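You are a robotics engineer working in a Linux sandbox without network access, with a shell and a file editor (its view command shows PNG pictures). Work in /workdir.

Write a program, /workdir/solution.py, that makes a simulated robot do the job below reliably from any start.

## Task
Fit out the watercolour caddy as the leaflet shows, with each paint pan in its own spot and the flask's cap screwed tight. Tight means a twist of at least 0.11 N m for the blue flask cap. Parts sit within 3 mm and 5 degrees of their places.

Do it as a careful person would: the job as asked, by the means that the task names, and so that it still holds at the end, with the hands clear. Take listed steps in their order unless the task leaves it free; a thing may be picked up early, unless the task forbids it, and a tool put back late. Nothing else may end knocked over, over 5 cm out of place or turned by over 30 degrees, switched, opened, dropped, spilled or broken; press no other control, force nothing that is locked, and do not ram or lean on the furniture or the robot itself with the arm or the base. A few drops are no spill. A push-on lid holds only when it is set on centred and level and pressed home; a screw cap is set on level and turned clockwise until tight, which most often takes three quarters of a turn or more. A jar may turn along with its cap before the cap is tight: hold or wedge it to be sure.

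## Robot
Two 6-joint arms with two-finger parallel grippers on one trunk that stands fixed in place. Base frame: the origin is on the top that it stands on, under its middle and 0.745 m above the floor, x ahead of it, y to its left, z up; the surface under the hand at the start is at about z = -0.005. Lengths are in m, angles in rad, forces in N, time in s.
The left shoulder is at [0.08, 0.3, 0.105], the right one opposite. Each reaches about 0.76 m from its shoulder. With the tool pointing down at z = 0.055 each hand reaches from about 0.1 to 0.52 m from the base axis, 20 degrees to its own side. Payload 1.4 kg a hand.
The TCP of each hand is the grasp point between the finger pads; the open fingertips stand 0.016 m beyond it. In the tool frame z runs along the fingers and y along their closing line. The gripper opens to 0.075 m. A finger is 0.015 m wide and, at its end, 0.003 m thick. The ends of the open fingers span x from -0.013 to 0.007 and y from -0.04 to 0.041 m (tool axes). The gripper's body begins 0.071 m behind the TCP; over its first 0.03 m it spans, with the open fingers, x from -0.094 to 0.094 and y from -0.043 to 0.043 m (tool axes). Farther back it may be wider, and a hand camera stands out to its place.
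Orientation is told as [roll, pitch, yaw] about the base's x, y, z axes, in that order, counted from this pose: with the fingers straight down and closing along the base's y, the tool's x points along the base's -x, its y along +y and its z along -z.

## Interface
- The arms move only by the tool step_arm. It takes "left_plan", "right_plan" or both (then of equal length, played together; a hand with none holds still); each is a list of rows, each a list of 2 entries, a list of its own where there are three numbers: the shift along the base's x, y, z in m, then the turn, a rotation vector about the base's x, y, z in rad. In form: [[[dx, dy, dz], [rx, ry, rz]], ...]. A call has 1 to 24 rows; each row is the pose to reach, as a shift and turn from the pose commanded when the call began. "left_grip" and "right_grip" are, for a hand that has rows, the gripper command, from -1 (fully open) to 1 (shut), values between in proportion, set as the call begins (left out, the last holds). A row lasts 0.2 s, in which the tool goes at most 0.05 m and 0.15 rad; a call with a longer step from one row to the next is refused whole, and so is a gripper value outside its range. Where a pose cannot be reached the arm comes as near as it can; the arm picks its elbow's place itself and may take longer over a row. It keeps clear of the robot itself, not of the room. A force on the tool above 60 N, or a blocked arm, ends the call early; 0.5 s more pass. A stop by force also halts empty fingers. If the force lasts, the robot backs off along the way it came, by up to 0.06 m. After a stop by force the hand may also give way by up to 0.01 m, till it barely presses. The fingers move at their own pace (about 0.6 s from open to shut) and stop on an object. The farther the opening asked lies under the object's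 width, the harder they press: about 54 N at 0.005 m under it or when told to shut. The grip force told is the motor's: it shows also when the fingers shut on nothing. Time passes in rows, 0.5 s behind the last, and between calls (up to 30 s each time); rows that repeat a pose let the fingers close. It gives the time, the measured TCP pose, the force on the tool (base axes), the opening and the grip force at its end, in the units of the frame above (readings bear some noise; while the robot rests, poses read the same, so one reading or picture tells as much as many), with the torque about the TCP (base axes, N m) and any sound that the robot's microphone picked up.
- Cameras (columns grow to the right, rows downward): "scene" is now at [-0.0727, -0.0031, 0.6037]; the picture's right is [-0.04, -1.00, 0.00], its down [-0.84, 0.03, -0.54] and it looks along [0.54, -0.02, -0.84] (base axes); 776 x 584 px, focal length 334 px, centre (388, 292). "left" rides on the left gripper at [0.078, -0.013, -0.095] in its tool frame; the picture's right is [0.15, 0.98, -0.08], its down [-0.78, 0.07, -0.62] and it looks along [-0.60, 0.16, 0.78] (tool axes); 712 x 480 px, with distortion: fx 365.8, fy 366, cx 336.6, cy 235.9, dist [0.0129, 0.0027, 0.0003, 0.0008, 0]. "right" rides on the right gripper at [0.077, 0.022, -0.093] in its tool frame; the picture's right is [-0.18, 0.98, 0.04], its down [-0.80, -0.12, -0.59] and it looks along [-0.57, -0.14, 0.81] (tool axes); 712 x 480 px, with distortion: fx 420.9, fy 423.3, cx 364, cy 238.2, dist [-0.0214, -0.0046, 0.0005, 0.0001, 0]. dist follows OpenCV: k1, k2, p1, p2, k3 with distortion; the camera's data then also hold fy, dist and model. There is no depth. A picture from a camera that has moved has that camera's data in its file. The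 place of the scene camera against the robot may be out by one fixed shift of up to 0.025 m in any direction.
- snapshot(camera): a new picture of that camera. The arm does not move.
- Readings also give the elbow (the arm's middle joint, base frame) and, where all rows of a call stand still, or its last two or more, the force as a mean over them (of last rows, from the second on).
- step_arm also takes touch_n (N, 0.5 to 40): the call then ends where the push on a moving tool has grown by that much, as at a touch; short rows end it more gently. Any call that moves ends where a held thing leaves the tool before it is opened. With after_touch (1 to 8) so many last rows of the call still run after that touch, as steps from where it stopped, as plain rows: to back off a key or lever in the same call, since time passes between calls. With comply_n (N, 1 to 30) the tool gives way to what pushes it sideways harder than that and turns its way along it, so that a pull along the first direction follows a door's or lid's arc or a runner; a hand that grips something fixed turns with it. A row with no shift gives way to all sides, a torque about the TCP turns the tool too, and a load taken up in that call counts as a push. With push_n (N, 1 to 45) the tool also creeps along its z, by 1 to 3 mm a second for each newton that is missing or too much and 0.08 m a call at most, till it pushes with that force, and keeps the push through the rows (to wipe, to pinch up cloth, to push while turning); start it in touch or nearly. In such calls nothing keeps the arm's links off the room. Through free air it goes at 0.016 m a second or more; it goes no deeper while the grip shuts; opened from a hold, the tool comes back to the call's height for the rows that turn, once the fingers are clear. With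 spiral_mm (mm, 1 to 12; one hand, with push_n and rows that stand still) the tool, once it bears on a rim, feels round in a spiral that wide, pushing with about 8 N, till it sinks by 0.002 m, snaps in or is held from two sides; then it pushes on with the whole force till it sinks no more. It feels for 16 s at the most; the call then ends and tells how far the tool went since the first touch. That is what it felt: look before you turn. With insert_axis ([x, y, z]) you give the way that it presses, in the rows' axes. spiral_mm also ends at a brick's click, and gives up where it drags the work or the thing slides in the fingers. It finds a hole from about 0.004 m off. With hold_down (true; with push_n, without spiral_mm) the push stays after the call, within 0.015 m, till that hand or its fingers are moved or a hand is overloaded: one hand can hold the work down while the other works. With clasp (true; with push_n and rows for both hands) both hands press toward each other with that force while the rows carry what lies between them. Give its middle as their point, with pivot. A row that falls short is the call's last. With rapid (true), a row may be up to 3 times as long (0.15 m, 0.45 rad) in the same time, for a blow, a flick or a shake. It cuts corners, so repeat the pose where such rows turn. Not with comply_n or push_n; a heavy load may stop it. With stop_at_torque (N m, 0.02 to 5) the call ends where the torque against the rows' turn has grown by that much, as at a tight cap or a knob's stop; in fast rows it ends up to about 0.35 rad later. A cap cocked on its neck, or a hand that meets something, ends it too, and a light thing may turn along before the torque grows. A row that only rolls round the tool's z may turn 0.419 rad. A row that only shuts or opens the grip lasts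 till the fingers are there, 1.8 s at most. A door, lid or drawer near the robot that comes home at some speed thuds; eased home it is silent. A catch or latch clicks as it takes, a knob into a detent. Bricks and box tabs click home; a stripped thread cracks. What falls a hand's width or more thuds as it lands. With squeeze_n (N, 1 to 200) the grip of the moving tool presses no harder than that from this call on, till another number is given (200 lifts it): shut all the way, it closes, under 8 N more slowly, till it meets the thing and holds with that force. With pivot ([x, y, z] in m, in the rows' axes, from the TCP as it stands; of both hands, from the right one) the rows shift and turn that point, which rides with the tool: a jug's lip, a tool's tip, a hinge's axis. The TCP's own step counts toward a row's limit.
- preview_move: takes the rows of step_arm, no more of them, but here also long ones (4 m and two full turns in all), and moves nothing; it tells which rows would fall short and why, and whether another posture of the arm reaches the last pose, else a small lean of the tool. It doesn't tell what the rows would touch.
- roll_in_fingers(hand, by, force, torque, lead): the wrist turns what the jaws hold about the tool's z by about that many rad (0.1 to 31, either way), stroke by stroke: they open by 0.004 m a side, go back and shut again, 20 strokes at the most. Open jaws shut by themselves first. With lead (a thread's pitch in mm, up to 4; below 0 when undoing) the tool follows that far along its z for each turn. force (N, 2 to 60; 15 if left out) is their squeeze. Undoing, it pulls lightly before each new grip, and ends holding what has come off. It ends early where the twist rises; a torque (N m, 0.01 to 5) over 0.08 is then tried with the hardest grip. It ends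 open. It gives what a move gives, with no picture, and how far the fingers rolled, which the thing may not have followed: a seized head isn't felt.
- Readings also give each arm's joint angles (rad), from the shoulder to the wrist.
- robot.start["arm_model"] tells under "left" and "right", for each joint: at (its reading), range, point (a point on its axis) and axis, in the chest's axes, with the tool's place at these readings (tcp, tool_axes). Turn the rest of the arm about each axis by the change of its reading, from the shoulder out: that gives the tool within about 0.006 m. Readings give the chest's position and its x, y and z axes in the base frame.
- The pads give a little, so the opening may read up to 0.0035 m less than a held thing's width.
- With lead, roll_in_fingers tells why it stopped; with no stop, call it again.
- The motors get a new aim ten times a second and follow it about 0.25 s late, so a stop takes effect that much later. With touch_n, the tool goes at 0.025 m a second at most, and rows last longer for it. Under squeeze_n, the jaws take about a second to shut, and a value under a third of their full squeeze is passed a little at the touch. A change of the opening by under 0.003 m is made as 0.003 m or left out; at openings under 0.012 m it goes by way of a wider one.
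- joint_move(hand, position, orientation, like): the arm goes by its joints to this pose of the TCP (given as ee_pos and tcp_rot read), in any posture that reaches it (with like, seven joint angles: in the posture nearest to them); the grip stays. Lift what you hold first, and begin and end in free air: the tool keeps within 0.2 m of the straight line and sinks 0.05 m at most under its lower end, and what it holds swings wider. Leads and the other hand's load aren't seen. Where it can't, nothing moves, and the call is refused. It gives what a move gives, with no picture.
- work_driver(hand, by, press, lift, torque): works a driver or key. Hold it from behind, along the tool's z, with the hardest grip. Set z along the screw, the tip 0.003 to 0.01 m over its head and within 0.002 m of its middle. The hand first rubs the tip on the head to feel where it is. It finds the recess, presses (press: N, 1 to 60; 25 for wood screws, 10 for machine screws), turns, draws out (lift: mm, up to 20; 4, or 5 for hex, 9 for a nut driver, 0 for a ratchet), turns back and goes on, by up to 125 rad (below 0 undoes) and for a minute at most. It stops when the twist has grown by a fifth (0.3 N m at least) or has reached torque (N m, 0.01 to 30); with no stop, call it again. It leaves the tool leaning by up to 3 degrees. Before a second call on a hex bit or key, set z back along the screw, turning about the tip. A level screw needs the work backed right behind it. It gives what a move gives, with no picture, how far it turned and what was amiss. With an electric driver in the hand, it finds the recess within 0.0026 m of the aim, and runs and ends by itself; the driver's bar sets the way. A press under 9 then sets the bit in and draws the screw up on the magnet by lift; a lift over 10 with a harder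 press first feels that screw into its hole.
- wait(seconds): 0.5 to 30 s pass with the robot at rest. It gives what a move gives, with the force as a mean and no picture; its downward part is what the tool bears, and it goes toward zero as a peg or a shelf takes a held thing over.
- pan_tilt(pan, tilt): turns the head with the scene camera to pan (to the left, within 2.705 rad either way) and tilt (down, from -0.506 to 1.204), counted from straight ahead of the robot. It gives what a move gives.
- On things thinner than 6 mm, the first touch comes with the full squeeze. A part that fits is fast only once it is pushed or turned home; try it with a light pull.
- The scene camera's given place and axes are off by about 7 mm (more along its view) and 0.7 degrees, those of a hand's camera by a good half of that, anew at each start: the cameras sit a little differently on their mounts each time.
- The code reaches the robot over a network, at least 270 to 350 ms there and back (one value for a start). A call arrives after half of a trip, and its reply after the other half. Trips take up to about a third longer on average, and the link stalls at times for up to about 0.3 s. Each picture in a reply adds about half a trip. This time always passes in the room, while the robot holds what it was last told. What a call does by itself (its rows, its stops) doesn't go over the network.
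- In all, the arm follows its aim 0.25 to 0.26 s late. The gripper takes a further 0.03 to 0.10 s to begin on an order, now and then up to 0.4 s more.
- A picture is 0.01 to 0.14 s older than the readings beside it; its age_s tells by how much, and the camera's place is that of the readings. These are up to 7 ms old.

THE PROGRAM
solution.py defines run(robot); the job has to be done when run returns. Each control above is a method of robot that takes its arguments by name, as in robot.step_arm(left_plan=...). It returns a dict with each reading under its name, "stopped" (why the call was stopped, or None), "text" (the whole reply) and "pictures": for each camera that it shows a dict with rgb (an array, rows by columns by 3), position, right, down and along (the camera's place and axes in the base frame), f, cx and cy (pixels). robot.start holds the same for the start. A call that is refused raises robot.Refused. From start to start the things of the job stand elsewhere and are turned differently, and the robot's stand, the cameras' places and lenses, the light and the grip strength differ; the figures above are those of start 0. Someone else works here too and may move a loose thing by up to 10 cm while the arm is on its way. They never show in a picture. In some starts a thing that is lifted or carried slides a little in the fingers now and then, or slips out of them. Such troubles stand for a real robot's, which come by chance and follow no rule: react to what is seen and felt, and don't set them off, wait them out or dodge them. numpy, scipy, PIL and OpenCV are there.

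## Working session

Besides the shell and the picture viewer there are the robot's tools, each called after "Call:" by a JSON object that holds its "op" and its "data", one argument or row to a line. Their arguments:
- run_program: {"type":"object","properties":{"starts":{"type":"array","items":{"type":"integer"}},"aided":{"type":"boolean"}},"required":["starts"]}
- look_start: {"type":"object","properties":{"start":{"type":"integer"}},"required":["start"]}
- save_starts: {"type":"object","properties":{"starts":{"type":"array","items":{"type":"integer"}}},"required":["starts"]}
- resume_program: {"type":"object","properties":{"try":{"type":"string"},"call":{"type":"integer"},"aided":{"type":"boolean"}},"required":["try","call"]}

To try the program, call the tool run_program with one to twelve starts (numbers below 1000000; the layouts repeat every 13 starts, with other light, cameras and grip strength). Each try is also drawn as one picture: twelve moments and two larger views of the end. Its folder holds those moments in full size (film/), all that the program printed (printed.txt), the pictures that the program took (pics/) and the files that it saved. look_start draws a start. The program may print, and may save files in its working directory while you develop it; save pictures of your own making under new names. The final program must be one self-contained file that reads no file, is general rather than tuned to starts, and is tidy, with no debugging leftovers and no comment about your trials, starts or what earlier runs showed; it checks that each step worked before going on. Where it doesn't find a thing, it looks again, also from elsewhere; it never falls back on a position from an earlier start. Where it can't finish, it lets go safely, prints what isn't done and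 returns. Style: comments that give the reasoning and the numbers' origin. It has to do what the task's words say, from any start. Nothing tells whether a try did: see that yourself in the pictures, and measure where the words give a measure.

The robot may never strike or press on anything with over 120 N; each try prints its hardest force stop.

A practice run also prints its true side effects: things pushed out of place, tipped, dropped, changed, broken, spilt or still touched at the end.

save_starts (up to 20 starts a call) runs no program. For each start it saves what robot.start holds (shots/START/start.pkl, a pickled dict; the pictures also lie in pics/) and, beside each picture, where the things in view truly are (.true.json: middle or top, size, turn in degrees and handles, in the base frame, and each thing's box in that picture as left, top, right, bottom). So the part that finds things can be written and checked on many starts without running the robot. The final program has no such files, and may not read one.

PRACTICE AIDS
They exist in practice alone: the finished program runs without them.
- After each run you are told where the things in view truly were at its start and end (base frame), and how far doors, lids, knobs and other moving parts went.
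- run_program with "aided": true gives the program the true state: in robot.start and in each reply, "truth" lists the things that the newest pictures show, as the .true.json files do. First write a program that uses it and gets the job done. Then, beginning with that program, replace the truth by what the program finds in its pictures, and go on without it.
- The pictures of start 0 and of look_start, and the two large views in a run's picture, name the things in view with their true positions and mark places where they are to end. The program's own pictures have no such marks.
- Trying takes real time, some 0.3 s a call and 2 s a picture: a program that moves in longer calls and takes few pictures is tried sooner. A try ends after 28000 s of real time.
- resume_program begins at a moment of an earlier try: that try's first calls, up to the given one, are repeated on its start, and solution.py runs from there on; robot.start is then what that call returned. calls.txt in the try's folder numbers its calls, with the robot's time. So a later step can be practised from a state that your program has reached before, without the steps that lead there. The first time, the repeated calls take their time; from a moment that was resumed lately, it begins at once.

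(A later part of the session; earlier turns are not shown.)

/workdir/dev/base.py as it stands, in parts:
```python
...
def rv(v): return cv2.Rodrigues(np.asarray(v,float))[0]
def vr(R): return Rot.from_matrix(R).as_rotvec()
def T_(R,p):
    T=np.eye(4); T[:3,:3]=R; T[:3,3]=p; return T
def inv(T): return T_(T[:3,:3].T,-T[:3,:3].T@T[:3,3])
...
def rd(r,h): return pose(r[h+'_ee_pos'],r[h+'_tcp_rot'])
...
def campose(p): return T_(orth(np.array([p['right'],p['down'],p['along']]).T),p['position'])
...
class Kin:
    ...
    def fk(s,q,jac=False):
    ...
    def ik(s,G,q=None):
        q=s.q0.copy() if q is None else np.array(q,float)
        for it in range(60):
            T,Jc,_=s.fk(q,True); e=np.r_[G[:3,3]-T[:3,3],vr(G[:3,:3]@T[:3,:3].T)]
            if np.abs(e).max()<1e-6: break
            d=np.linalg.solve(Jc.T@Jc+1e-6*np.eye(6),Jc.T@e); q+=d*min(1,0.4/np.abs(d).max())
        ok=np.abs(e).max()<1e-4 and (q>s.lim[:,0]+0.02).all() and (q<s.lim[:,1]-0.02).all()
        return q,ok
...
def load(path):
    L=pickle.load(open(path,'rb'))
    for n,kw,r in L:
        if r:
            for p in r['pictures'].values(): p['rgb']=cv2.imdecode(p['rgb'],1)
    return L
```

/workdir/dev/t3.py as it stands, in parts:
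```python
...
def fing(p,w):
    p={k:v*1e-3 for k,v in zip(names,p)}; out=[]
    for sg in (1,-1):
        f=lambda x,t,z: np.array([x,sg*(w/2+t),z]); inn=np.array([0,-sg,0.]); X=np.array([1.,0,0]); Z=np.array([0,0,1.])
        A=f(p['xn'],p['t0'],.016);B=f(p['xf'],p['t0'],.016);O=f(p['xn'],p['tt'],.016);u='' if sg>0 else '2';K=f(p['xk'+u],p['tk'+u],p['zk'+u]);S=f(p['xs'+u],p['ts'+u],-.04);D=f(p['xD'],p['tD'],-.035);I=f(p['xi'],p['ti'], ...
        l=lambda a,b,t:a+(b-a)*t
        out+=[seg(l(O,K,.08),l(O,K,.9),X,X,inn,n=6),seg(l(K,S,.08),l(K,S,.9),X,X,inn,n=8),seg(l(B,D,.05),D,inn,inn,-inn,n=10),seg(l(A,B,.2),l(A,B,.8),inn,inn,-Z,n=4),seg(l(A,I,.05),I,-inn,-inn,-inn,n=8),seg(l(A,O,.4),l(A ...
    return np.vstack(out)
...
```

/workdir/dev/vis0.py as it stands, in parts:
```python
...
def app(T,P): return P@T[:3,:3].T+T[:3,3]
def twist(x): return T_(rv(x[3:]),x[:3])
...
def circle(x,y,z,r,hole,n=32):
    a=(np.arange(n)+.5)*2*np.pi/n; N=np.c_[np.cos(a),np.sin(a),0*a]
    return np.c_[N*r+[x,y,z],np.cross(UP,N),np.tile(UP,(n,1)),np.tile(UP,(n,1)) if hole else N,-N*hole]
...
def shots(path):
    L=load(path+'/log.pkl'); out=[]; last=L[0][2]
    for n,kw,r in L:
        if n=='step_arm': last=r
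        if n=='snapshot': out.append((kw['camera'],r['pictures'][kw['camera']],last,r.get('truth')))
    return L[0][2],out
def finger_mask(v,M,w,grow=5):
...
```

View /workdir/v/a.jpg

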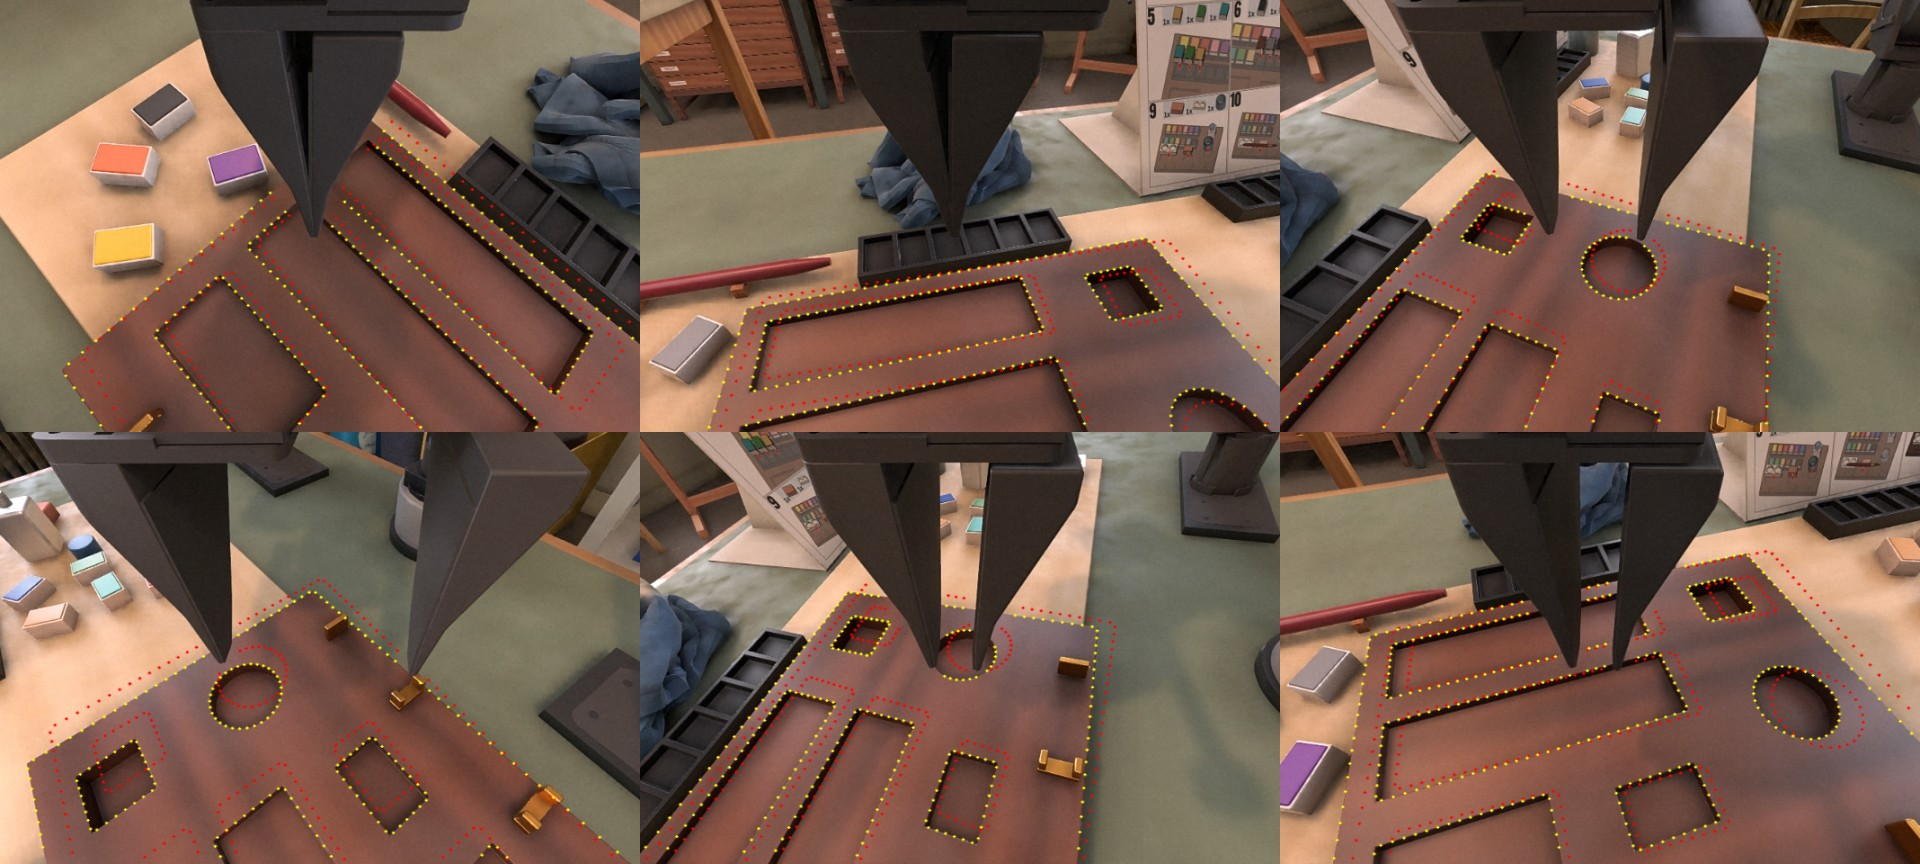

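```bash
cd /workdir; cat > dev/t5.py <<'EOF'
from vis0 import *
from scipy.optimize import least_squares
D=pickle.load(open('dev/cad.pkl','rb'))
for d,o in D.items():
    k=Kin(o['start'],'left'); M=o['M']; obs=o['obs']
    Q=[k.ik(rd(l,'left'),np.array(l['left_joint angles'])[J])[0] for T,q,l,H in obs]
    mv=[np.sign(Q[i]-Q[i-1]) if i else np.zeros(6) for i in range(len(Q))]
    def tau(q):
        T,Jc,P=k.fk(q,True); A=Jc[3:].T
        pts=[(1,(P[1]+P[2])/2,1.2),(2,(P[2]+P[3])/2,0.9),(3,P[4],.4),(4,P[5],.35),(5,app(T,np.array([-.035,0,-.085])),.6)]
        return np.array([sum(m*A[j]@np.cross(p-P[j],[0,0,-9.81]) for i,p,m in pts if i>=j) for j in range(6)])
    TQ=[tau(q) for q in Q]
    def res(x,use,raw=False):
        Tc=o['Tc']@twist([x[0],x[1],x[2],0,0,x[3]]); s=1+x[4]; R=[]
        for (T,qq,l,H),q,m,t in zip(obs,Q,mv,TQ):
            dq=x[5:11]+use[0]*x[11:17]*t*.1+use[1]*x[17:23]*m*.1+use[2]*x[29:35]*np.sin(q)+use[2]*x[35:41]*np.cos(q)
            T=T.copy(); T[:3,3]*=s; A=Tc@inv(T)@M@twist(x[23:29]*.1); B=k.fk(q+dq)
            R.append(np.r_[A[:3,3]-B[:3,3],vr(A[:3,:3]@B[:3,:3].T)])
        R=np.array(R)
        if raw: return R
        return np.r_[(R/([.0005]*3+[.002]*3)).ravel(),x[:4]/[.0005,.0005,.01,.006],x[4]/.002,x[5:23]/.1,x[23:26]/.01,x[26:29]/.04,x[29:]/.03]
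    print(d,'raw',(res(np.zeros(41),(0,0,0),True)*1e3).mean(0).round(1),(res(np.zeros(41),(0,0,0),True)*1e3).std(0).round(1))
    for use in [(0,0,0),(1,0,0),(1,1,0),(1,1,1)]:
        r=least_squares(res,np.zeros(41),args=(use,),loss='soft_l1'); x=r.x*1e3
        print('  ',use,(res(r.x,use,True)*1e3).std(0).round(2),'cad',x[:5].round(1),'off',x[5:11].round(0),'flex',(x[11:17]*.1).round(1),'bl',(x[17:23]*.1).round(1),'mount',(x[23:29]*.1).round(1))
    print('       ',x[29:].round(1))
EOF
time python3 dev/t5.py
```

```text
runs/005_start13 raw [ -0.2  -7.8   1.8  11.2 -69.   -9.7] [ 1.7  3.5  2.3 14.3  7.4  5.5]
   (0, 0, 0) [0.57 0.41 1.   3.68 2.97 2.77] cad [  7.2  -0.1   3.9 -21.5   6. ] off [ 32. -10.   5. -48.  49.   2.] flex [ 0. -0. -0.  0.  0.  0.] bl [ 0. -0.  0. -0.  0. -0.] mount [ 1.1  0.4  6.8  3.2 -4.6 -0.2]
   (1, 0, 0) [0.58 0.39 0.88 3.4  2.43 2.77] cad [  7.2  -0.1  -0.6 -20.7   6.9] off [ 33. -17.   7. -54.  50.   4.] flex [ 0.   1.1  1.1 14.6 11.6 -0.8] bl [ 0. -0.  0.  0. -0.  0.] mount [ 1.1  0.3  4.   2.5 -5.4 -0.2]
   (1, 1, 0) [0.4  0.42 0.86 2.71 1.73 1.84] cad [  8.4  -0.1   0.9 -18.9   1. ] off [ 32. -13. -19. -41.  49.   4.] flex [-0.   1.2  3.   8.3 -0.5 -1.1] bl [-2.2 -0.7  0.  -1.8 -1.8 -1. ] mount [ 1.3  0.2  1.6  2.9 -4.3 -0.1]
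   (1, 1, 1) [0.37 0.43 0.81 2.69 1.63 1.73] cad [  7.8  -0.1   2.2 -19.8  -0.5] off [ 33. -11. -37. -36.  45.   6.] flex [-0.   1.6  2.5  2.5  0.1 -1.1] bl [-2.1 -0.7 -0.  -1.7 -1.8 -1.2] mount [ 1.6  0.1  2.   3.1 -4.4 -0. ]
        [-1.6 -8.3 22.2 -7.   4.1  0.6  0.1 -5.8  7.3 16.7 -0.1 -2.5]
runs/005_start14 raw [  1.7   6.5  -0.4  31.9  28.3 -41.6] [ 1.8  1.8  1.3 14.1  7.5  2.8]
   (0, 0, 0) [0.61 0.71 0.86 5.42 5.8  2.89] cad [-7.   0.1  7.6 10.2  2.3] off [ -6.  -3.   4.  40.   4. -38.] flex [-0. -0. -0. -0. -0.  0.] bl [-0.  0.  0.  0. -0.  0.] mount [ 0.7  0.4  6.1 -0.5 -5.6 -0.3]
   (1, 0, 0) [0.6  0.74 0.86 5.26 5.83 2.94] cad [-6.   0.1  2.5 10.5  3.5] off [ -7.   2. -37.  37.   5. -38.] flex [ 0.  -0.3  8.6  8.3 12.2 -0.1] bl [ 0.  0. -0.  0.  0.  0.] mount [ 0.6  0.5  1.8 -1.  -7.1 -0.4]
   (1, 1, 0) [0.53 0.62 0.79 4.6  5.21 2.25] cad [-5.2  0.1  2.5 12.1 -0.4] off [ -7.   5. -34.  35.   4. -38.] flex [-0.  -0.2  7.5  7.   2.8  0.3] bl [-2.1 -1.4 -0.8 -1.4 -1.3 -1.2] mount [ 0.7  0.3  1.8 -0.7 -6.1 -0.3]
   (1, 1, 1) [0.43 0.64 0.75 4.49 5.05 1.93] cad [-4.3  0.1  2.7 11.8  1.3] off [-10.  26. -83.  42. -40. -40.] flex [ 0.  -1.   9.3 14.8 -0.5 -0.3] bl [-2.2 -1.7 -1.4 -1.9 -1.2 -0.7] mount [ 0.2  0.3  1.1 -0.5 -6.3 -0.2]
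        [  2.8  11.2  31.3   2.9  44.5  -1.8   1.2 -15.8 -11.3 -17.8   4.9   2.2]
runs/005_start16 raw [  1.6   1.   -0.3 -22.2  56.  -31.5] [ 1.6  2.8  2.8 25.1 16.   8.4]
   (0, 0, 0) [0.56 0.8  1.08 4.16 4.28 3.04] cad [-8.5  0.8  6.  -1.3  9. ] off [-17.   3.  -8.  42. -49. -56.] flex [-0. -0. -0. -0.  0. -0.] bl [ 0.  0.  0.  0. -0.  0.] mount [ 0.2  0.9  4.7  0.3 -1.2 -0.5]
   (1, 0, 0) [0.49 0.81 1.13 4.16 2.61 3.09] cad [-9.   1.1 -0.5 -2.3  6.6] off [-16.  -2.  -3.  27. -47. -56.] flex [-0.   0.6  2.6 16.8 24.9 -2.1] bl [ 0.  0.  0. -0.  0. -0.] mount [ 0.4  0.8  1.4 -1.5 -3.  -0.5]
   (1, 1, 0) [0.48 0.54 1.09 3.93 2.17 2.62] cad [-7.9  0.5 -0.9  0.   5.6] off [-16.   4. -19.  28. -48. -54.] flex [-0.   0.7  4.6 13.7  7.8 -1.9] bl [-2.6 -0.3  1.3 -0.6 -1.9 -1.2] mount [ 0.2  0.6  0.6 -1.5 -1.5 -0.4]
   (1, 1, 1) [0.45 0.55 1.05 3.79 2.19 2.41] cad [-8.1  0.7  0.3 -0.7  4.7] off [-11. -32. -63.  23. -61. -55.] flex [ 0.   2.2  3.5 14.3 -1.5 -1.1] bl [-2.8 -0.1  1.5 -1.  -1.7 -1. ] mount [ 0.2  0.7  0.5 -1.6 -1.4 -0.4]
        [ -2.2 -11.7  42.7   9.9  13.2  -2.2  -5.   28.8 -14.5  -0.7   8.7   1. ]
runs/005_start19 raw [ 3.2  4.2  0.7 43.  32.1 -5. ] [ 2.8  3.6  1.3 15.6 15.7  4. ]
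   (0, 0, 0) [0.51 0.63 0.46 4.38 3.02 2.19] cad [-14.8   4.    7.  -21.7   3.7] off [ 17. -20.  18.  48.  30.  -6.] flex [ 0. -0.  0. -0. -0.  0.] bl [ 0. -0.  0.  0. -0. -0.] mount [ 1.4  0.5  5.2  1.3 -3.2 -0.3]
   (1, 0, 0) [0.46 0.61 0.41 4.29 2.54 2.16] cad [-14.8   4.5   3.  -19.7   2.8] off [ 16. -21.  29.  40.  31.  -5.] flex [-0.   0.2 -0.8 12.5 12.8 -1.6] bl [-0.  0. -0.  0.  0.  0.] mount [ 1.5  0.5  3.1  0.7 -3.6 -0.3]
   (1, 1, 0) [0.37 0.32 0.42 3.55 2.07 1.72] cad [-13.7   3.9   3.6 -17.3   0.8] off [ 17. -13.  18.  46.  30.  -3.] flex [-0.  -0.1 -0.8 11.  -2.8 -0.9] bl [-2.7 -0.6  0.2 -1.1 -2.6 -1. ] mount [ 1.3  0.3  1.8  1.2 -1.8 -0.2]
   (1, 1, 1) [0.39 0.32 0.41 3.29 1.79 1.62] cad [-13.1   3.8   5.8 -17.1   3.3] off [ 22. -22.  -4.  64.  30.  -4.] flex [-0.   1.  -0.7  3.9 -1.8 -0.4] bl [-2.9 -1.1 -0.4 -0.6 -2.7 -1.1] mount [ 1.   0.3  0.9  1.2 -2.2 -0.2]
        [ -2.6  -0.1   2.   -8.3  -0.5  -1.1  -5.9   7.1 -11.3  15.7  -0.5   0.4]
runs/005_start23 raw [ -1.7  -4.9  -1.4 -39.1  -2.5 -53.5] [ 1.6  2.4  2.2 10.2 18.   5.6]
   (0, 0, 0) [0.51 0.59 1.32 4.06 4.01 2.88] cad [  3.   -0.2   6.7 -12.2   1.1] off [ -2. -16.  13. -24. -33. -70.] flex [-0.  0. -0. -0.  0.  0.] bl [-0.  0. -0.  0.  0. -0.] mount [ 1.5  0.6  6.3  1.  -4.5 -0.4]
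   (1, 0, 0) [0.53 0.59 1.27 3.96 2.68 2.85] cad [  2.7  -0.2  -0.2 -13.9   0.7] off [  0. -23.  23. -41. -31. -70.] flex [ 0.   1.1  1.4 15.7 17.6 -1.7] bl [ 0. -0.  0. -0. -0.  0.] mount [ 1.6  0.5  3.4 -0.8 -5.8 -0.4]
   (1, 1, 0) [0.45 0.35 1.23 3.13 2.52 2.12] cad [ 4.6 -0.2  1.4 -8.6 -0.2] off [ -4. -13.   3. -29. -32. -69.] flex [ 0.   0.7  1.7  9.3  2.4 -1.2] bl [-2.4 -0.1  0.4 -1.8 -1.8 -0.7] mount [ 1.3  0.4  2.3 -0.5 -4.5 -0.4]
   (1, 1, 1) [0.44 0.35 1.18 3.07 2.5  1.9 ] cad [ 5.1 -0.2  1.9 -8.  -0.6] off [ -4. -28. -42. -36. -34. -70.] flex [-0.   1.6  1.9  7.3 -3.7 -1.1] bl [-2.4  0.1  0.5 -2.  -1.6 -0.8] mount [ 1.4  0.4  2.  -0.3 -4.4 -0.3]
        [-2.  -6.8 40.2  8.1  2.4 -0.8  0.3 12.4 -7.8  9.2  5.9  0.2]
runs/005_start25 raw [ 0.7  3.8  0.1 20.2 22.6 44.8] [1.5 2.7 1.4 9.5 9.3 2.6]
   (0, 0, 0) [0.62 0.69 1.05 3.78 4.18 2.66] cad [-5.   0.2  6.8 10.4  6.4] off [-14.  -0.  -7.  38.  -6.  42.] flex [ 0. -0. -0. -0. -0.  0.] bl [ 0. -0. -0. -0.  0.  0.] mount [ 0.1  0.7  4.8  3.6 -3.2 -0.4]
   (1, 0, 0) [0.61 0.63 1.06 3.57 2.85 2.62] cad [-6.3  0.3  1.7  6.7  4.4] off [-10. -12.   8.  26.  -5.  42.] flex [ 0.   1.4  0.1 17.9 15.2 -1.7] bl [-0. -0. -0.  0.  0.  0.] mount [ 0.5  0.8  2.   2.3 -4.6 -0.4]
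   (1, 1, 0) [0.52 0.44 1.04 2.8  2.85 2.64] cad [-5.2  0.2  4.  10.   3.5] off [-11.  -8.  -4.  39.  -4.  44.] flex [ 0.   1.4 -0.8  9.4  3.1 -1.6] bl [-1.7 -0.8  0.8 -1.7 -1.3 -0.7] mount [ 0.6  0.7  1.4  1.4 -3.2 -0.3]
   (1, 1, 1) [0.49 0.41 1.02 2.71 2.54 2.25] cad [-4.7  0.2  1.6 11.2  4.9] off [ -6.  -2. -50.  17. -16.  43.] flex [ 0.   1.2  1.3 14.2 -5.3 -0.9] bl [-1.8 -0.6  0.9 -2.1 -1.1 -0.7] mount [ 0.3  0.7  1.5  1.1 -2.9 -0.4]
        [ -4.5   2.1  41.3  17.4  12.2  -2.5  -4.8  -1.5 -12.9 -14.7   6.7   0.8]
real	1m26.047s
user	1m59.847s
sys	0m0.355s
```

```bash
cd /workdir; cat > dev/t6.py <<'EOF'
from vis0 import *
import glob,json,collections
sz=collections.defaultdict(dict); lay_={}
def add(tr,key):
    for t in tr: lay_.setdefault(key,{})[t['name']+(str(t['centre'][1]>0) if 'rack' in t['name'] else '')]=t
for i in range(20):
    for n in ['scene','left','right']: add(json.load(open(f'shots/{i}/pics/000_{n}.true.json'))['things'],i%13)
for d in glob.glob('runs/00[45]_*'):
    for n,k,r in load(d+'/log.pkl'):
        if r and r.get('truth'): add(r['truth'],int(d.split('start')[1])%13)
for k,D in sorted(lay_.items()):
    c=D['walnut watercolour caddy']; s=c['size'][0]/.28; Tc=T_(rv([0,0,np.radians(c['yaw']+90)]),c['centre'])
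    for n,t in D.items(): sz[n if 'paint' not in n else 'pan'][k]=np.array(t['size'])/s
    print(k,len(D),' '.join(f"{n.split()[-1]}:{(app(inv(Tc),np.array(t['centre']))[:2]*1e3).round().astype(int).tolist()}/{t['yaw']-c['yaw']:.0f}" for n,t in D.items() if 'paint' not in n and 'caddy' not in n))
for n,v in sz.items(): print(n,len(v),np.mean(list(v.values()),0)*1e3)
pickle.dump(lay_,open('dev/truth.pkl','wb'))
EOF
python3 dev/t6.py
```

```text
0 16 rackTrue:[149, 0]/180 rackFalse:[150, -364]/180 flask:[87, -447]/-57
1 16 rackTrue:[140, 26]/186 rackFalse:[162, -324]/188 flask:[91, -380]/186
2 16 rackTrue:[152, -27]/180 rackFalse:[140, -349]/179 flask:[83, -399]/113
3 19 rackTrue:[146, 3]/176 rackFalse:[138, -349]/-6 flask:[72, -412]/154 cup:[159, -486]/144 dish:[-44, -490]/105 eraser:[54, -486]/36
4 16 rackTrue:[144, 0]/171 rackFalse:[165, -365]/177 flask:[81, -408]/-35 cup:[165, -479]/-32 dish:[-21, -521]/-63
5 16 rackTrue:[150, -3]/180 rackFalse:[148, -377]/183 flask:[72, -430]/85 cup:[147, -516]/162 dish:[-14, -496]/35 eraser:[81, -490]/57
6 17 rackTrue:[152, 11]/183 rackFalse:[130, -346]/174 flask:[76, -437]/93 cup:[151, -466]/251
7 16 rackTrue:[145, -27]/1 rackFalse:[154, -361]/175 flask:[78, -403]/85
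8 16 rackTrue:[150, -4]/-6 rackFalse:[138, -366]/185 flask:[80, -431]/-5
9 16 rackTrue:[147, -18]/181 rackFalse:[133, -351]/174 flask:[63, -415]/168 cup:[151, -468]/252
10 16 rackTrue:[150, -8]/180 rackFalse:[149, -348]/0 flask:[64, -433]/160
11 16 rackTrue:[147, 10]/173 rackFalse:[127, -340]/181 flask:[74, -387]/-7
12 17 rackTrue:[140, 24]/177 rackFalse:[147, -380]/172 flask:[75, -405]/51 cup:[163, -498]/172
walnut watercolour caddy 13 [280.     210.1013  34.124 ]
black pan rackTrue 13 [159.777   39.9422  15.8887]
black pan rackFalse 13 [159.777   39.9422  15.8887]
pan 13 [21.1523 31.9282 15.8887]
square water flask 13 [34.124  34.124  64.1655]
small rinsing cup 6 [44.1622 44.1622 37.9449]
twin mixing dish 3 [76.1188 40.0865 18.0162]
pink block eraser 2 [40.283  25.8635 17.9055]
```

```bash
cd /workdir; mkdir -p src; cat > src/a_geom.py <<'EOF'
import cv2
import numpy as np
from scipy.optimize import linear_sum_assignment
from scipy.spatial.transform import Rotation

MM = 0.001
DEG = np.pi / 180
X, Y, Z = np.eye(3)


# ---------------------------------------------------------------- poses (4 x 4 matrices)

def turn(vector):
    return cv2.Rodrigues(np.asarray(vector, float))[0]


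def frame(position=(0, 0, 0), rotation=None):
    pose = np.eye(4)
    pose[:3, 3] = position
    if rotation is not None:
        pose[:3, :3] = rotation
    return pose


def upright(position, yaw=0.0):
    return frame(position, turn(Z * yaw))


def inverse(pose):
    return frame(-pose[:3, :3].T @ pose[:3, 3], pose[:3, :3].T)


def carry(pose, points):
    return np.asarray(points) @ pose[:3, :3].T + pose[:3, 3]


def twist(six):
    return frame(six[:3], turn(six[3:]))


def untwist(pose):
    return np.r_[pose[:3, 3], Rotation.from_matrix(pose[:3, :3]).as_rotvec()]


def difference(a, b):
    """Shift and turn, in the outer frame's axes, that take pose a to pose b."""
    return untwist(frame(b[:3, 3] - a[:3, 3], b[:3, :3] @ a[:3, :3].T))


def nudged(pose, shift=(0, 0, 0), rotation=(0, 0, 0)):
    """The pose shifted, and turned about its own origin, in the outer frame's axes."""
    return frame(pose[:3, 3] + shift, turn(rotation) @ pose[:3, :3])


def blend(a, b, part):
    step = difference(a, b) * part
    return nudged(a, step[:3], step[3:])


def yaw_of(pose):
    return np.arctan2(pose[1, 0] - pose[0, 1], pose[0, 0] + pose[1, 1])


def tilt_of(pose):
    return np.arccos(np.clip(pose[2, 2], -1, 1))


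def wrapped(angle, period=2 * np.pi):
    return (angle + period / 2) % period - period / 2


def from_axes(position, axes):
    """Pose from rounded axes, made orthogonal again."""
    u, _, vt = np.linalg.svd(np.array(axes, float).T)
    return frame(position, u @ vt)


def trust(shift_mm, turn_deg):
    """Information matrix of a pose known to these standard deviations (one, or one per axis)."""
    return np.diag(np.r_[np.ones(3) * shift_mm * MM, np.ones(3) * turn_deg * DEG] ** -2.0)
EOF
cat > src/b_edges.py <<'EOF'
# ---------------------------------------------------------------- edge models
# A model is a table of samples along a thing's edges. Columns: point, tangent, the normals of
# the two faces that meet there, the direction of the darker side (zero if it may be either), and
# a flag for rounded surfaces, whose samples show only where they lie on the outline.

NOWHERE = np.zeros(3)


def edge(a, b, face1, face2, dark=NOWHERE, rounded=False, step=3.0):
    a, b = np.array(a, float), np.array(b, float)
    length = np.linalg.norm(b - a)
    count = max(1, round(length / step))
    points = a + (np.arange(count)[:, None] + 0.5) / count * (b - a)
    return np.c_[points, np.tile(np.r_[(b - a) / length, face1, face2, dark, rounded], (count, 1))]


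def sides(centre, size, inset=0.0):
    """The four sides of a level rectangle: start, end and outward normal."""
    for out, along in ((X, Y), (-X, Y), (Y, X), (-Y, X)):
        middle = np.array(centre, float) + out * np.r_[size, 0] / 2
        half = along * (np.r_[size, 0] / 2 - inset)
        yield middle - half, middle + half, out


def rim(centre, size, step=3.0):
    """Rim of a rectangular hollow, or of a dark patch: it is darker inside than outside."""
    return np.vstack([edge(a, b, Z, Z, -out, step=step) for a, b, out in sides(centre, size, 1.0)])


def block(size, height, step=3.0):
    edges = []
    for a, b, out in sides((0, 0, 0), size, 1.0):
        edges += [edge(a + Z * height, b + Z * height, Z, out, step=step), edge(a, b, out, out, step=step)]
    for sx in (-1, 1):
        for sy in (-1, 1):
            foot = np.array([sx * size[0] / 2, sy * size[1] / 2, 0])
            edges.append(edge(foot + Z, foot + Z * (height - 1), X * sx, Y * sy, step=step))
    return np.vstack(edges)


def ring(centre, radius, kind, count=32):
    """A level circle: the 'top' or 'foot' edge of a cylinder, or the rim of a 'hollow'."""
    angles = (np.arange(count) + 0.5) * 2 * np.pi / count
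    out = np.c_[np.cos(angles), np.sin(angles), np.zeros(count)]
    up = np.tile(Z, (count, 1))
    faces = {'top': (up, out, 0 * out), 'foot': (out, out, 0 * out), 'hollow': (up, up, -out)}[kind]
    return np.c_[(out * radius + centre, np.cross(Z, out)) + faces + (np.zeros(count),)]


def mantle(profile, centre=NOWHERE, first=0.0, span=2 * np.pi, step=3.0):
    """A surface turned about the vertical, from (height, radius) pairs, in facets of 10 degrees."""
    facet = 10 * DEG
    out = lambda angle: np.array([np.cos(angle), np.sin(angle), 0])
    edges = []
    for (z0, r0), (z1, r1) in zip(profile, profile[1:]):
        slope = Z * (r0 - r1) / (z1 - z0)
        for angle in np.arange(first + facet / 2, first + span, facet):
            edges.append(edge(centre + out(angle) * r0 + Z * z0, centre + out(angle) * r1 + Z * z1,
                              out(angle - facet / 2) + slope, out(angle + facet / 2) + slope,
                              rounded=True, step=step))
    return np.vstack(edges)


def moved(edges, pose):
    result = edges.copy()
    result[:, :15] = (edges[:, :15].reshape(-1, 3) @ pose[:3, :3].T).reshape(-1, 15)
    result[:, :3] += pose[:3, 3]
    return result


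def scaled(edges, factor):
    return np.c_[edges[:, :3] * factor, edges[:, 3:]]
EOF
cat > src/c_view.py <<'EOF'
# ---------------------------------------------------------------- pictures

def orientation_field(image, valid, blur):
    """Edge direction as a doubled angle, of length near 1 on any clear edge, whatever its contrast.

    Clutter of mixed directions averages out in it. 0.03 per pixel in log colour is about three
    times the cameras' grain.
    """
    log = np.log(cv2.GaussianBlur(image, (0, 0), 0.7) + 25)
    gx, gy = cv2.Sobel(log, -1, 1, 0, scale=0.125), cv2.Sobel(log, -1, 0, 1, scale=0.125)
    xx, yy, xy = (cv2.transform(product, np.ones((1, 3))) for product in (gx * gx, gy * gy, gx * gy))
    weight = valid / (xx + yy + np.float32(0.03 ** 2))
    return cv2.GaussianBlur(cv2.merge([(xx - yy) * weight, 2 * xy * weight]), (0, 0), blur)


def doubled(normals):
    return np.stack([normals[..., 0] ** 2 - normals[..., 1] ** 2, 2 * normals[..., 0] * normals[..., 1]], -1)


class View:
    """One picture. `pose` is the camera's place in the world, as well as it is known."""

    def __init__(self, picture):
        self.image = cv2.GaussianBlur(np.asarray(picture['rgb'], np.float32), (0, 0), 0.6)
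        self.focal = np.array([picture['f'], picture.get('fy', picture['f'])], float)
        self.centre = np.array([picture['cx'], picture['cy']], float)
        self.dist = np.array(picture.get('dist', np.zeros(5)), float)
        self.told = from_axes(picture['position'], [picture['right'], picture['down'], picture['along']])
        self.pose = self.told
        self.valid = np.zeros(self.image.shape[:2], np.uint8)
        self.valid[4:-4, 4:-4] = 1

    def pixels(self, points):
        """Pixels of points given in the camera's frame."""
        depth = np.maximum(points[..., 2], 1e-3)
        x, y = np.clip(points[..., 0] / depth, -3, 3), np.clip(points[..., 1] / depth, -3, 3)
        k1, k2, p1, p2, k3 = self.dist
        r2 = np.minimum(x * x + y * y, 2.0)
        gain = 1 + r2 * (k1 + r2 * (k2 + r2 * k3))
        return np.stack([x * gain + 2 * p1 * x * y + p2 * (r2 + 2 * x * x),
                         y * gain + p1 * (r2 + 2 * y * y) + 2 * p2 * x * y], -1) * self.focal + self.centre

    def project(self, points):
        return self.pixels(carry(inverse(self.pose), points))

    def shows(self, pixels):
        height, width = self.valid.shape
        index = np.rint(pixels).astype(int)
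        return self.valid[index[..., 1].clip(0, height - 1), index[..., 0].clip(0, width - 1)] > 0

    def colours(self, pixels):
        grid = np.asarray(pixels, np.float32)
        found = cv2.remap(self.image, grid.reshape(-1, grid.shape[-2], 2), None, cv2.INTER_LINEAR,
                          borderMode=cv2.BORDER_REPLICATE)
        return found.reshape(grid.shape[:-1] + (3,))

    def hide(self, pixels, margin):
        """Leave the convex hull of these pixels out of all measuring."""
        hull = cv2.convexHull(np.rint(pixels).astype(np.int32))
        cv2.fillConvexPoly(self.valid, hull, 0)
        if margin:
            cv2.polylines(self.valid, [hull], True, 0, 2 * margin)


class Trace:
    """The samples of an edge model that show in a view, with their pixels and normals."""

    def __init__(self, view, edges, pose, blockers=()):
        seen = moved(edges, inverse(view.pose) @ pose)
        points = seen[:, :3]
        front1, front2 = (seen[:, 6:9] * points).sum(1) < 0, (seen[:, 9:12] * points).sum(1) < 0
        facing = np.where(seen[:, 15] > 0, front1 != front2, front1 | front2)
        self.possible = max(1, facing.sum())
        keep = np.flatnonzero(facing & (points[:, 2] > 0.02) & view.shows(view.pixels(points)))
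        keep = keep[~hidden(view.pose[:3, 3], carry(pose, edges[keep, :3]), blockers)]
        seen, points = seen[keep], points[keep]
        self.index, self.points, self.pixels = keep, edges[keep, :3], view.pixels(points)
        tangent = view.pixels(points + 1e-4 * seen[:, 3:6]) - self.pixels
        self.tangent = tangent / (np.linalg.norm(tangent, axis=1, keepdims=True) + 1e-12)
        self.normal = self.tangent[:, ::-1] * [-1, 1]
        self.signed = np.abs(seen[:, 12:15]).sum(1) > 0
        darkward = view.pixels(points + 1e-4 * seen[:, 12:15]) - self.pixels
        self.normal[(darkward * self.normal).sum(1) < 0] *= -1

    def snap(self, view, reach):
        """Offset (pixels) and contrast of the likeliest picture edge within reach of each sample."""
        across = np.arange(-int(np.ceil(reach)) - 2, int(np.ceil(reach)) + 3)
        along = np.array([-2.25, -0.75, 0.75, 2.25])
        grid = (self.pixels[:, None, None] + along[:, None, None] * self.tangent[:, None, None]
                + across[:, None] * self.normal[:, None, None])
        profile = view.colours(grid).mean(1)
        slope = (profile[:, 2:] - profile[:, :-2]) / (profile.mean((1, 2), keepdims=True) + 25)
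        response = np.where(self.signed[:, None], -slope.mean(2), np.sqrt((slope ** 2).mean(2)))
        before, here, after = response[:, :-2], response[:, 1:-1], response[:, 2:]
        merit = (((here >= before) & (here > after)) * np.sqrt(np.maximum(here, 0))
                 * np.exp(-(across[2:-2] / reach) ** 2))
        best = np.arange(len(merit)), merit.argmax(1)
        fine = 0.5 * (before - after)[best] / np.minimum((before - 2 * here + after)[best], -1e-9)
        found = merit[best] > 0
        return np.where(found, across[2:-2][best[1]] + fine, 0), np.where(found, here[best], 0)


def hidden(eye, points, boxes):
    """Which points lie behind one of the boxes (pose, low corner, high corner), seen from the eye."""
    result = np.zeros(len(points), bool)
    for pose, low, high in boxes:
        origin = (eye - pose[:3, 3]) @ pose[:3, :3]
        rays = (points - eye) @ pose[:3, :3] + 1e-12
        a, b = (low - origin) / rays, (high - origin) / rays
        enter, leave = np.minimum(a, b).max(1), np.maximum(a, b).min(1)
        result |= (enter < leave) & (enter < 0.995) & (leave > 0)
    return result


class Fit:
    """The pose at which an edge model lies best on a view, starting from an expected pose.

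    `prior` is the expected pose's information matrix, in the model's axes. The result holds the
    pose, the share of the visible samples that met an edge (`quality`), the share of the model
    that is visible (`seen`), and what the picture alone tells about the pose (`information`).
    """

    def __init__(self, view, edges, expected, prior, blockers=(), start=None, reaches=(6, 4, 2.5, 2)):
        self.pose = expected if start is None else start
        self.quality, self.seen, self.count, self.information = 0.0, 0.0, 0, np.zeros((6, 6))
        to_camera = inverse(view.pose)
        for reach in reaches:
            self.trace = trace = Trace(view, edges, self.pose, blockers)
            self.count, self.seen = len(trace.index), len(trace.index) / trace.possible
            if self.count < 6:
                self.quality = 0.0
                return
            offset, contrast = trace.snap(view, reach)
            targets = trace.pixels + offset[:, None] * trace.normal
            # An edge of 4 % contrast, just above the grain, counts half.
            clear = contrast ** 2 / (contrast ** 2 + 0.04 ** 2)
            for _ in range(2):
                in_camera = to_camera @ self.pose
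                points = carry(in_camera, trace.points)
                miss = ((targets - view.pixels(points)) * trace.normal).sum(1)
                gain = trace.normal * view.focal / points[:, 2:]
                push = np.c_[gain, -(gain * points[:, :2]).sum(1) / points[:, 2]] @ in_camera[:3, :3]
                jacobian = np.c_[push, np.cross(trace.points, push)]
                weighted = jacobian.T * (clear / (1 + (miss / (0.3 * reach)) ** 2))
                self.information = weighted @ jacobian
                drift = untwist(inverse(expected) @ self.pose)
                step = np.linalg.solve(self.information + prior, weighted @ miss - prior @ drift)
                self.pose = self.pose @ twist(step)
            self.miss, self.clear = miss - jacobian @ step, clear
            self.quality = float((clear * (np.abs(self.miss) < 1.0)).mean())


class Plan:
    """A view resampled as a map of the level plane at a given height."""

    def __init__(self, view, centre, half, height, cell):
        self.cell, self.height = cell, height
        self.corner = np.asarray(centre)[:2] - half
        xs, ys = (np.arange(0, 2 * h, cell) for h in np.ones(2) * half)
        grid = np.stack(np.broadcast_arrays(self.corner[0] + xs, self.corner[1] + ys[:, None], height), -1)
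        pixels = view.project(grid)
        self.image, self.valid = view.colours(pixels), view.shows(pixels).astype(np.float32)
        self.field = cv2.split(orientation_field(self.image, self.valid, 1.0))

    def match(self, edges, yaws, count, apart, weight=1.0):
        """The best places (score, x, y, yaw) for the level edges of a model, `apart` from each other."""
        radius = int(np.abs(edges[:, :2]).max() * 1.42 / self.cell) + 2
        best, best_yaw = np.full(self.valid.shape, -1.0), np.zeros(self.valid.shape)
        for yaw in yaws:
            turned = moved(edges, upright(NOWHERE, yaw))
            column, row = np.rint(turned[:, :2] / self.cell).astype(int).T + radius
            score = 0
            for channel, wanted in zip(self.field, doubled(np.c_[-turned[:, 4], turned[:, 3]]).T):
                kernel = np.zeros((2 * radius + 1,) * 2, np.float32)
                np.add.at(kernel, (row, column), wanted / len(edges))
                score = score + cv2.filter2D(channel, -1, kernel, borderType=cv2.BORDER_CONSTANT)
            best_yaw[score > best] = yaw
            best = np.maximum(best, score)
        best *= weight
        places = []
        for _ in range(count):
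            row, column = np.unravel_index(best.argmax(), best.shape)
            places.append((best[row, column], *(self.corner + self.cell * np.array([column, row])),
                           best_yaw[row, column]))
            cv2.circle(best, (int(column), int(row)), int(apart / self.cell), -1.0, -1)
        return places
EOF
cat > dev/t7.py <<'EOF'
import sys,glob,pickle; sys.path.insert(0,'/workdir/dev')
import vis0; from mont import mont
for f in 'a_geom','b_edges','c_view': exec(open(f'/workdir/src/{f}.py').read())
def fixn(f):
    return f
def rack(g): return np.vstack([block((40,160),g['h'])]+[rim((0,(i-2.5)*g['pitch'],g['h']),(g['cx'],g['cy']),step=3.3) for i in range(6)])
def pan(g): return np.vstack([block((32,g['w']),g['h'],step=2.7),rim((0,0,g['ph']),(g['px'],g['py']),step=2.7)])
def eraser(g): return block((g['w'],40),g['h'],step=2.7)
def dish(g): return np.vstack([block((g['w'],76),g['h'],step=2.7)]+[ring((0,y*g['y'],g['h']),g['r'],'hollow') for y in(-1,1)])
def cup(g): return np.vstack([ring((0,0,g['h']),22,'top'),ring((0,0,g['h']),g['ri'],'hollow'),ring((0,0,0),g['rf'],'foot'),mantle([(3,g['rm']),(35,g['rm'])])])
def cap(g): return np.vstack([ring((0,0,g['h']),g['r'],'top'),ring((0,0,0),g['rf'],'foot'),mantle([(2,g['rm']),(12,g['rm'])])])
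def flask(g):
    R=2.5;w=17; E=[ring((0,0,g['hn']),g['rn'],'top',16),mantle([(56,g['rn2']),(62,g['rn2'])])]
    for k,(sx,sy) in enumerate([(1,1),(-1,1),(-1,-1),(1,-1)]):
        E.append(mantle([(4,R),(50,R)],np.array([sx,sy,0])*(w-R),k*np.pi/2,np.pi/2))
        for z,first in ((g['h']-R,0),(g['z0']+R,-np.pi/2)):
            m=mantle([(-13,R),(13,R)],NOWHERE,first,np.pi/2)
            E.append(moved(m,upright(NOWHERE,k*np.pi/2)@frame((w-R,0,z),turn(X*np.pi/2))))
    return np.vstack(E)
K=dict(rack=(rack,dict(h=16,pitch=26,cx=33.2,cy=22.2),'rack',90,180,2),pan=(pan,dict(w=21,h=15,ph=16,px=29.4,py=18.4),'paint',90,180,10),eraser=(eraser,dict(w=26,h=18),'eraser',90,180,8),
  dish=(dish,dict(w=40,h=18,y=18,r=15),'dish',90,180,5),cup=(cup,dict(h=38,ri=19,rf=22,rm=22),'cup',0,1,5),flask=(flask,dict(h=54,z0=0,hn=64,rn=6,rn2=6),'flask',0,90,8),cap=(cap,dict(h=16,r=12,rf=12,rm=12),'flask',0,1,5))
def draw(v,items,k=1):
    im=cv2.resize(v.image[:,:,::-1].astype(np.uint8),None,fx=k,fy=k,interpolation=cv2.INTER_CUBIC).copy()
    for E,T,col in items:
        for p in Trace(v,E,T).pixels: cv2.circle(im,tuple(((p+.5)*k*16-8).astype(int)),20,col,-1,cv2.LINE_AA,4)
    return im
def crop(v,E,T,size=300,col=(0,255,255)):
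    px=v.project(carry(T,E[:,:3])); c=(px.min(0)+px.max(0))/2; k=size/((px.max(0)-px.min(0)).max()*1.3)
    A=np.array([[k,0,size/2-k*c[0]],[0,k,size/2-k*c[1]]]); im=cv2.warpAffine(v.image[:,:,::-1].astype(np.uint8),A,(size,size),flags=cv2.INTER_CUBIC)
    for p in Trace(v,E,T).pixels: cv2.circle(im,tuple(((A@np.r_[p,1])*16).astype(int)),18,col,-1,cv2.LINE_AA,4)
    return im[::-1,::-1]
def sheet(ims,out,cols=6):
    ims=list(ims)
    while len(ims)%cols: ims.append(ims[0]*0)
    cv2.imwrite(out,np.vstack([np.hstack(ims[i:i+cols]) for i in range(0,len(ims),cols)]),[1,88])
if __name__=='__main__':
  TR=pickle.load(open('dev/truth.pkl','rb')); _,_,XM=pickle.load(open('dev/fing.pkl','rb')); XM=XM[-12:]
  views=[]
  for ri,d in enumerate(sorted(glob.glob('runs/005_*'))):
    s,S=vis0.shots(d); tr=TR[int(d.split('start')[1])%13]; c=tr['walnut watercolour caddy']
    M=twist(XM[2*ri+1])@inverse(vis0.campose(s['pictures']['right']))@vis0.rd(s,'right')
    for cam,pic,last,_ in S:
        if cam!='right': continue
        v=View(pic); o=vis0.View(pic); vis0.finger_mask(o,M,.075); v.valid=o.mask; v.pose=vis0.rd(last,'right')@inverse(M)
        views.append((v,tr,c['size'][0]/.28,c['foot_top_z'][0]))
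  ims=[]
  for name in sys.argv[1:]:
    fn,g,key,_,sym,dy=K[name]; obs=[]; E0=fn(g); top=E0[np.abs(E0[:,2]-g['h'])<1.1]
    if name=='flask': top=block((32,32),54); top=top[top[:,2]==54]
    for v,tr,sc,z0 in views:
        u=sc*MM
        for n,t in tr.items():
            if key not in n or t['centre'][1]>0.02: continue
            ce=np.array(t['centre'])
            if name!='cap' and not v.shows(v.project(ce)): continue
            pl=Plan(v,ce+([-.06,0,0] if name=='cap' else 0),.12 if name in('rack','cap') else .06,z0+g['h']*u,.001)
            wt=1.0
            if name=='cap': wt=cv2.blur(((pl.image[...,2]>pl.image[...,0]*1.3)).astype(np.float32),(15,15))
            for sco,x,y,yaw in pl.match(scaled(top,u),np.radians(np.arange(0,sym,dy)) if name not in('rack',) else np.radians(t['yaw']+90+np.arange(-8,9,2)),4,.015,wt):
                if name=='cap' or np.hypot(x-ce[0],y-ce[1])<.025:
                    f=Fit(v,scaled(E0,u),upright((x,y,z0),yaw),trust(10,3))
                    if f.seen>.75 and f.quality>.35 and sco>.2: obs.append([v,f.pose,u,f])
                    break
    keys=list(g); p=np.array([g[k] for k in keys],float)
    for it in range(8):
        E=fn(dict(zip(keys,p))); dE=[(fn(dict(zip(keys,p+np.eye(len(p))[k]*1e-4)))[:,:3]-E[:,:3])*1e4 for k in range(len(p))]; A=np.eye(len(p))*1.; b=np.zeros(len(p)); rs=[]
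        for o in obs:
            v,T,u,_=o; f=Fit(v,scaled(E,u),T,trust(10,3),reaches=(4,3) if it<4 else (2,)); o[1]=T=f.pose; o[3]=f; t=f.trace
            C=inverse(v.pose)@T; P=carry(C,t.points); nf=t.normal*v.focal; gP=np.c_[nf/P[:,2:],-(nf*P[:,:2]).sum(1)/P[:,2]**2]@C[:3,:3]
            Jm=np.c_[gP,np.cross(t.points,gP)]; Jg=np.array([(gP*e[t.index]*u).sum(1) for e in dE]).T; w=f.clear/(1+(f.miss/(1.2 if it<4 else .6))**2)
            Kk=np.linalg.solve((Jm.T*w)@Jm+trust(5,3),(Jm.T*w)); Jr=Jg-Jm@(Kk@Jg); A+=(Jg.T*w)@Jr; b+=(Jg.T*w)@f.miss; rs+=list(f.miss[f.clear>.5])
        p+=np.linalg.solve(A,b)
    print(name,len(obs),'res %.2f'%np.median(np.abs(rs)),'q',np.percentile([o[3].quality for o in obs],[0,25,50]).round(2),' '.join(f'{k}={x:.2f}' for k,x in zip(keys,p)))
    E=fn(dict(zip(keys,p))); ims+=[crop(o[0],scaled(E,o[2]),o[1]) for o in (obs*6)[::max(1,len(obs)//6)][:6]]
  sheet(ims,'v/a.jpg')
EOF
time python3 dev/t7.py rack pan dish cup flask cap
```

```text
rack 21 res 0.12 q [0.7  0.88 0.92] h=15.38 pitch=26.04 cx=33.25 cy=21.88
pan 94 res 0.21 q [0.64 0.76 0.82] w=21.04 h=14.58 ph=15.17 px=29.58 py=18.39
dish 1 res 0.16 q [0.9 0.9 0.9] w=40.44 h=16.86 y=18.17 r=15.43
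cup 14 res 0.62 q [0.28 0.31 0.35] h=40.56 ri=18.91 rf=21.14 rm=22.13
flask 18 res 0.28 q [0.4  0.52 0.59] h=56.14 z0=3.11 hn=64.39 rn=6.31 rn2=6.06
cap 21 res 0.16 q [0.34 0.85 0.92] h=16.14 r=12.10 rf=12.05 rm=12.03
real	0m17.440s
user	0m16.810s
sys	0m0.560s
```

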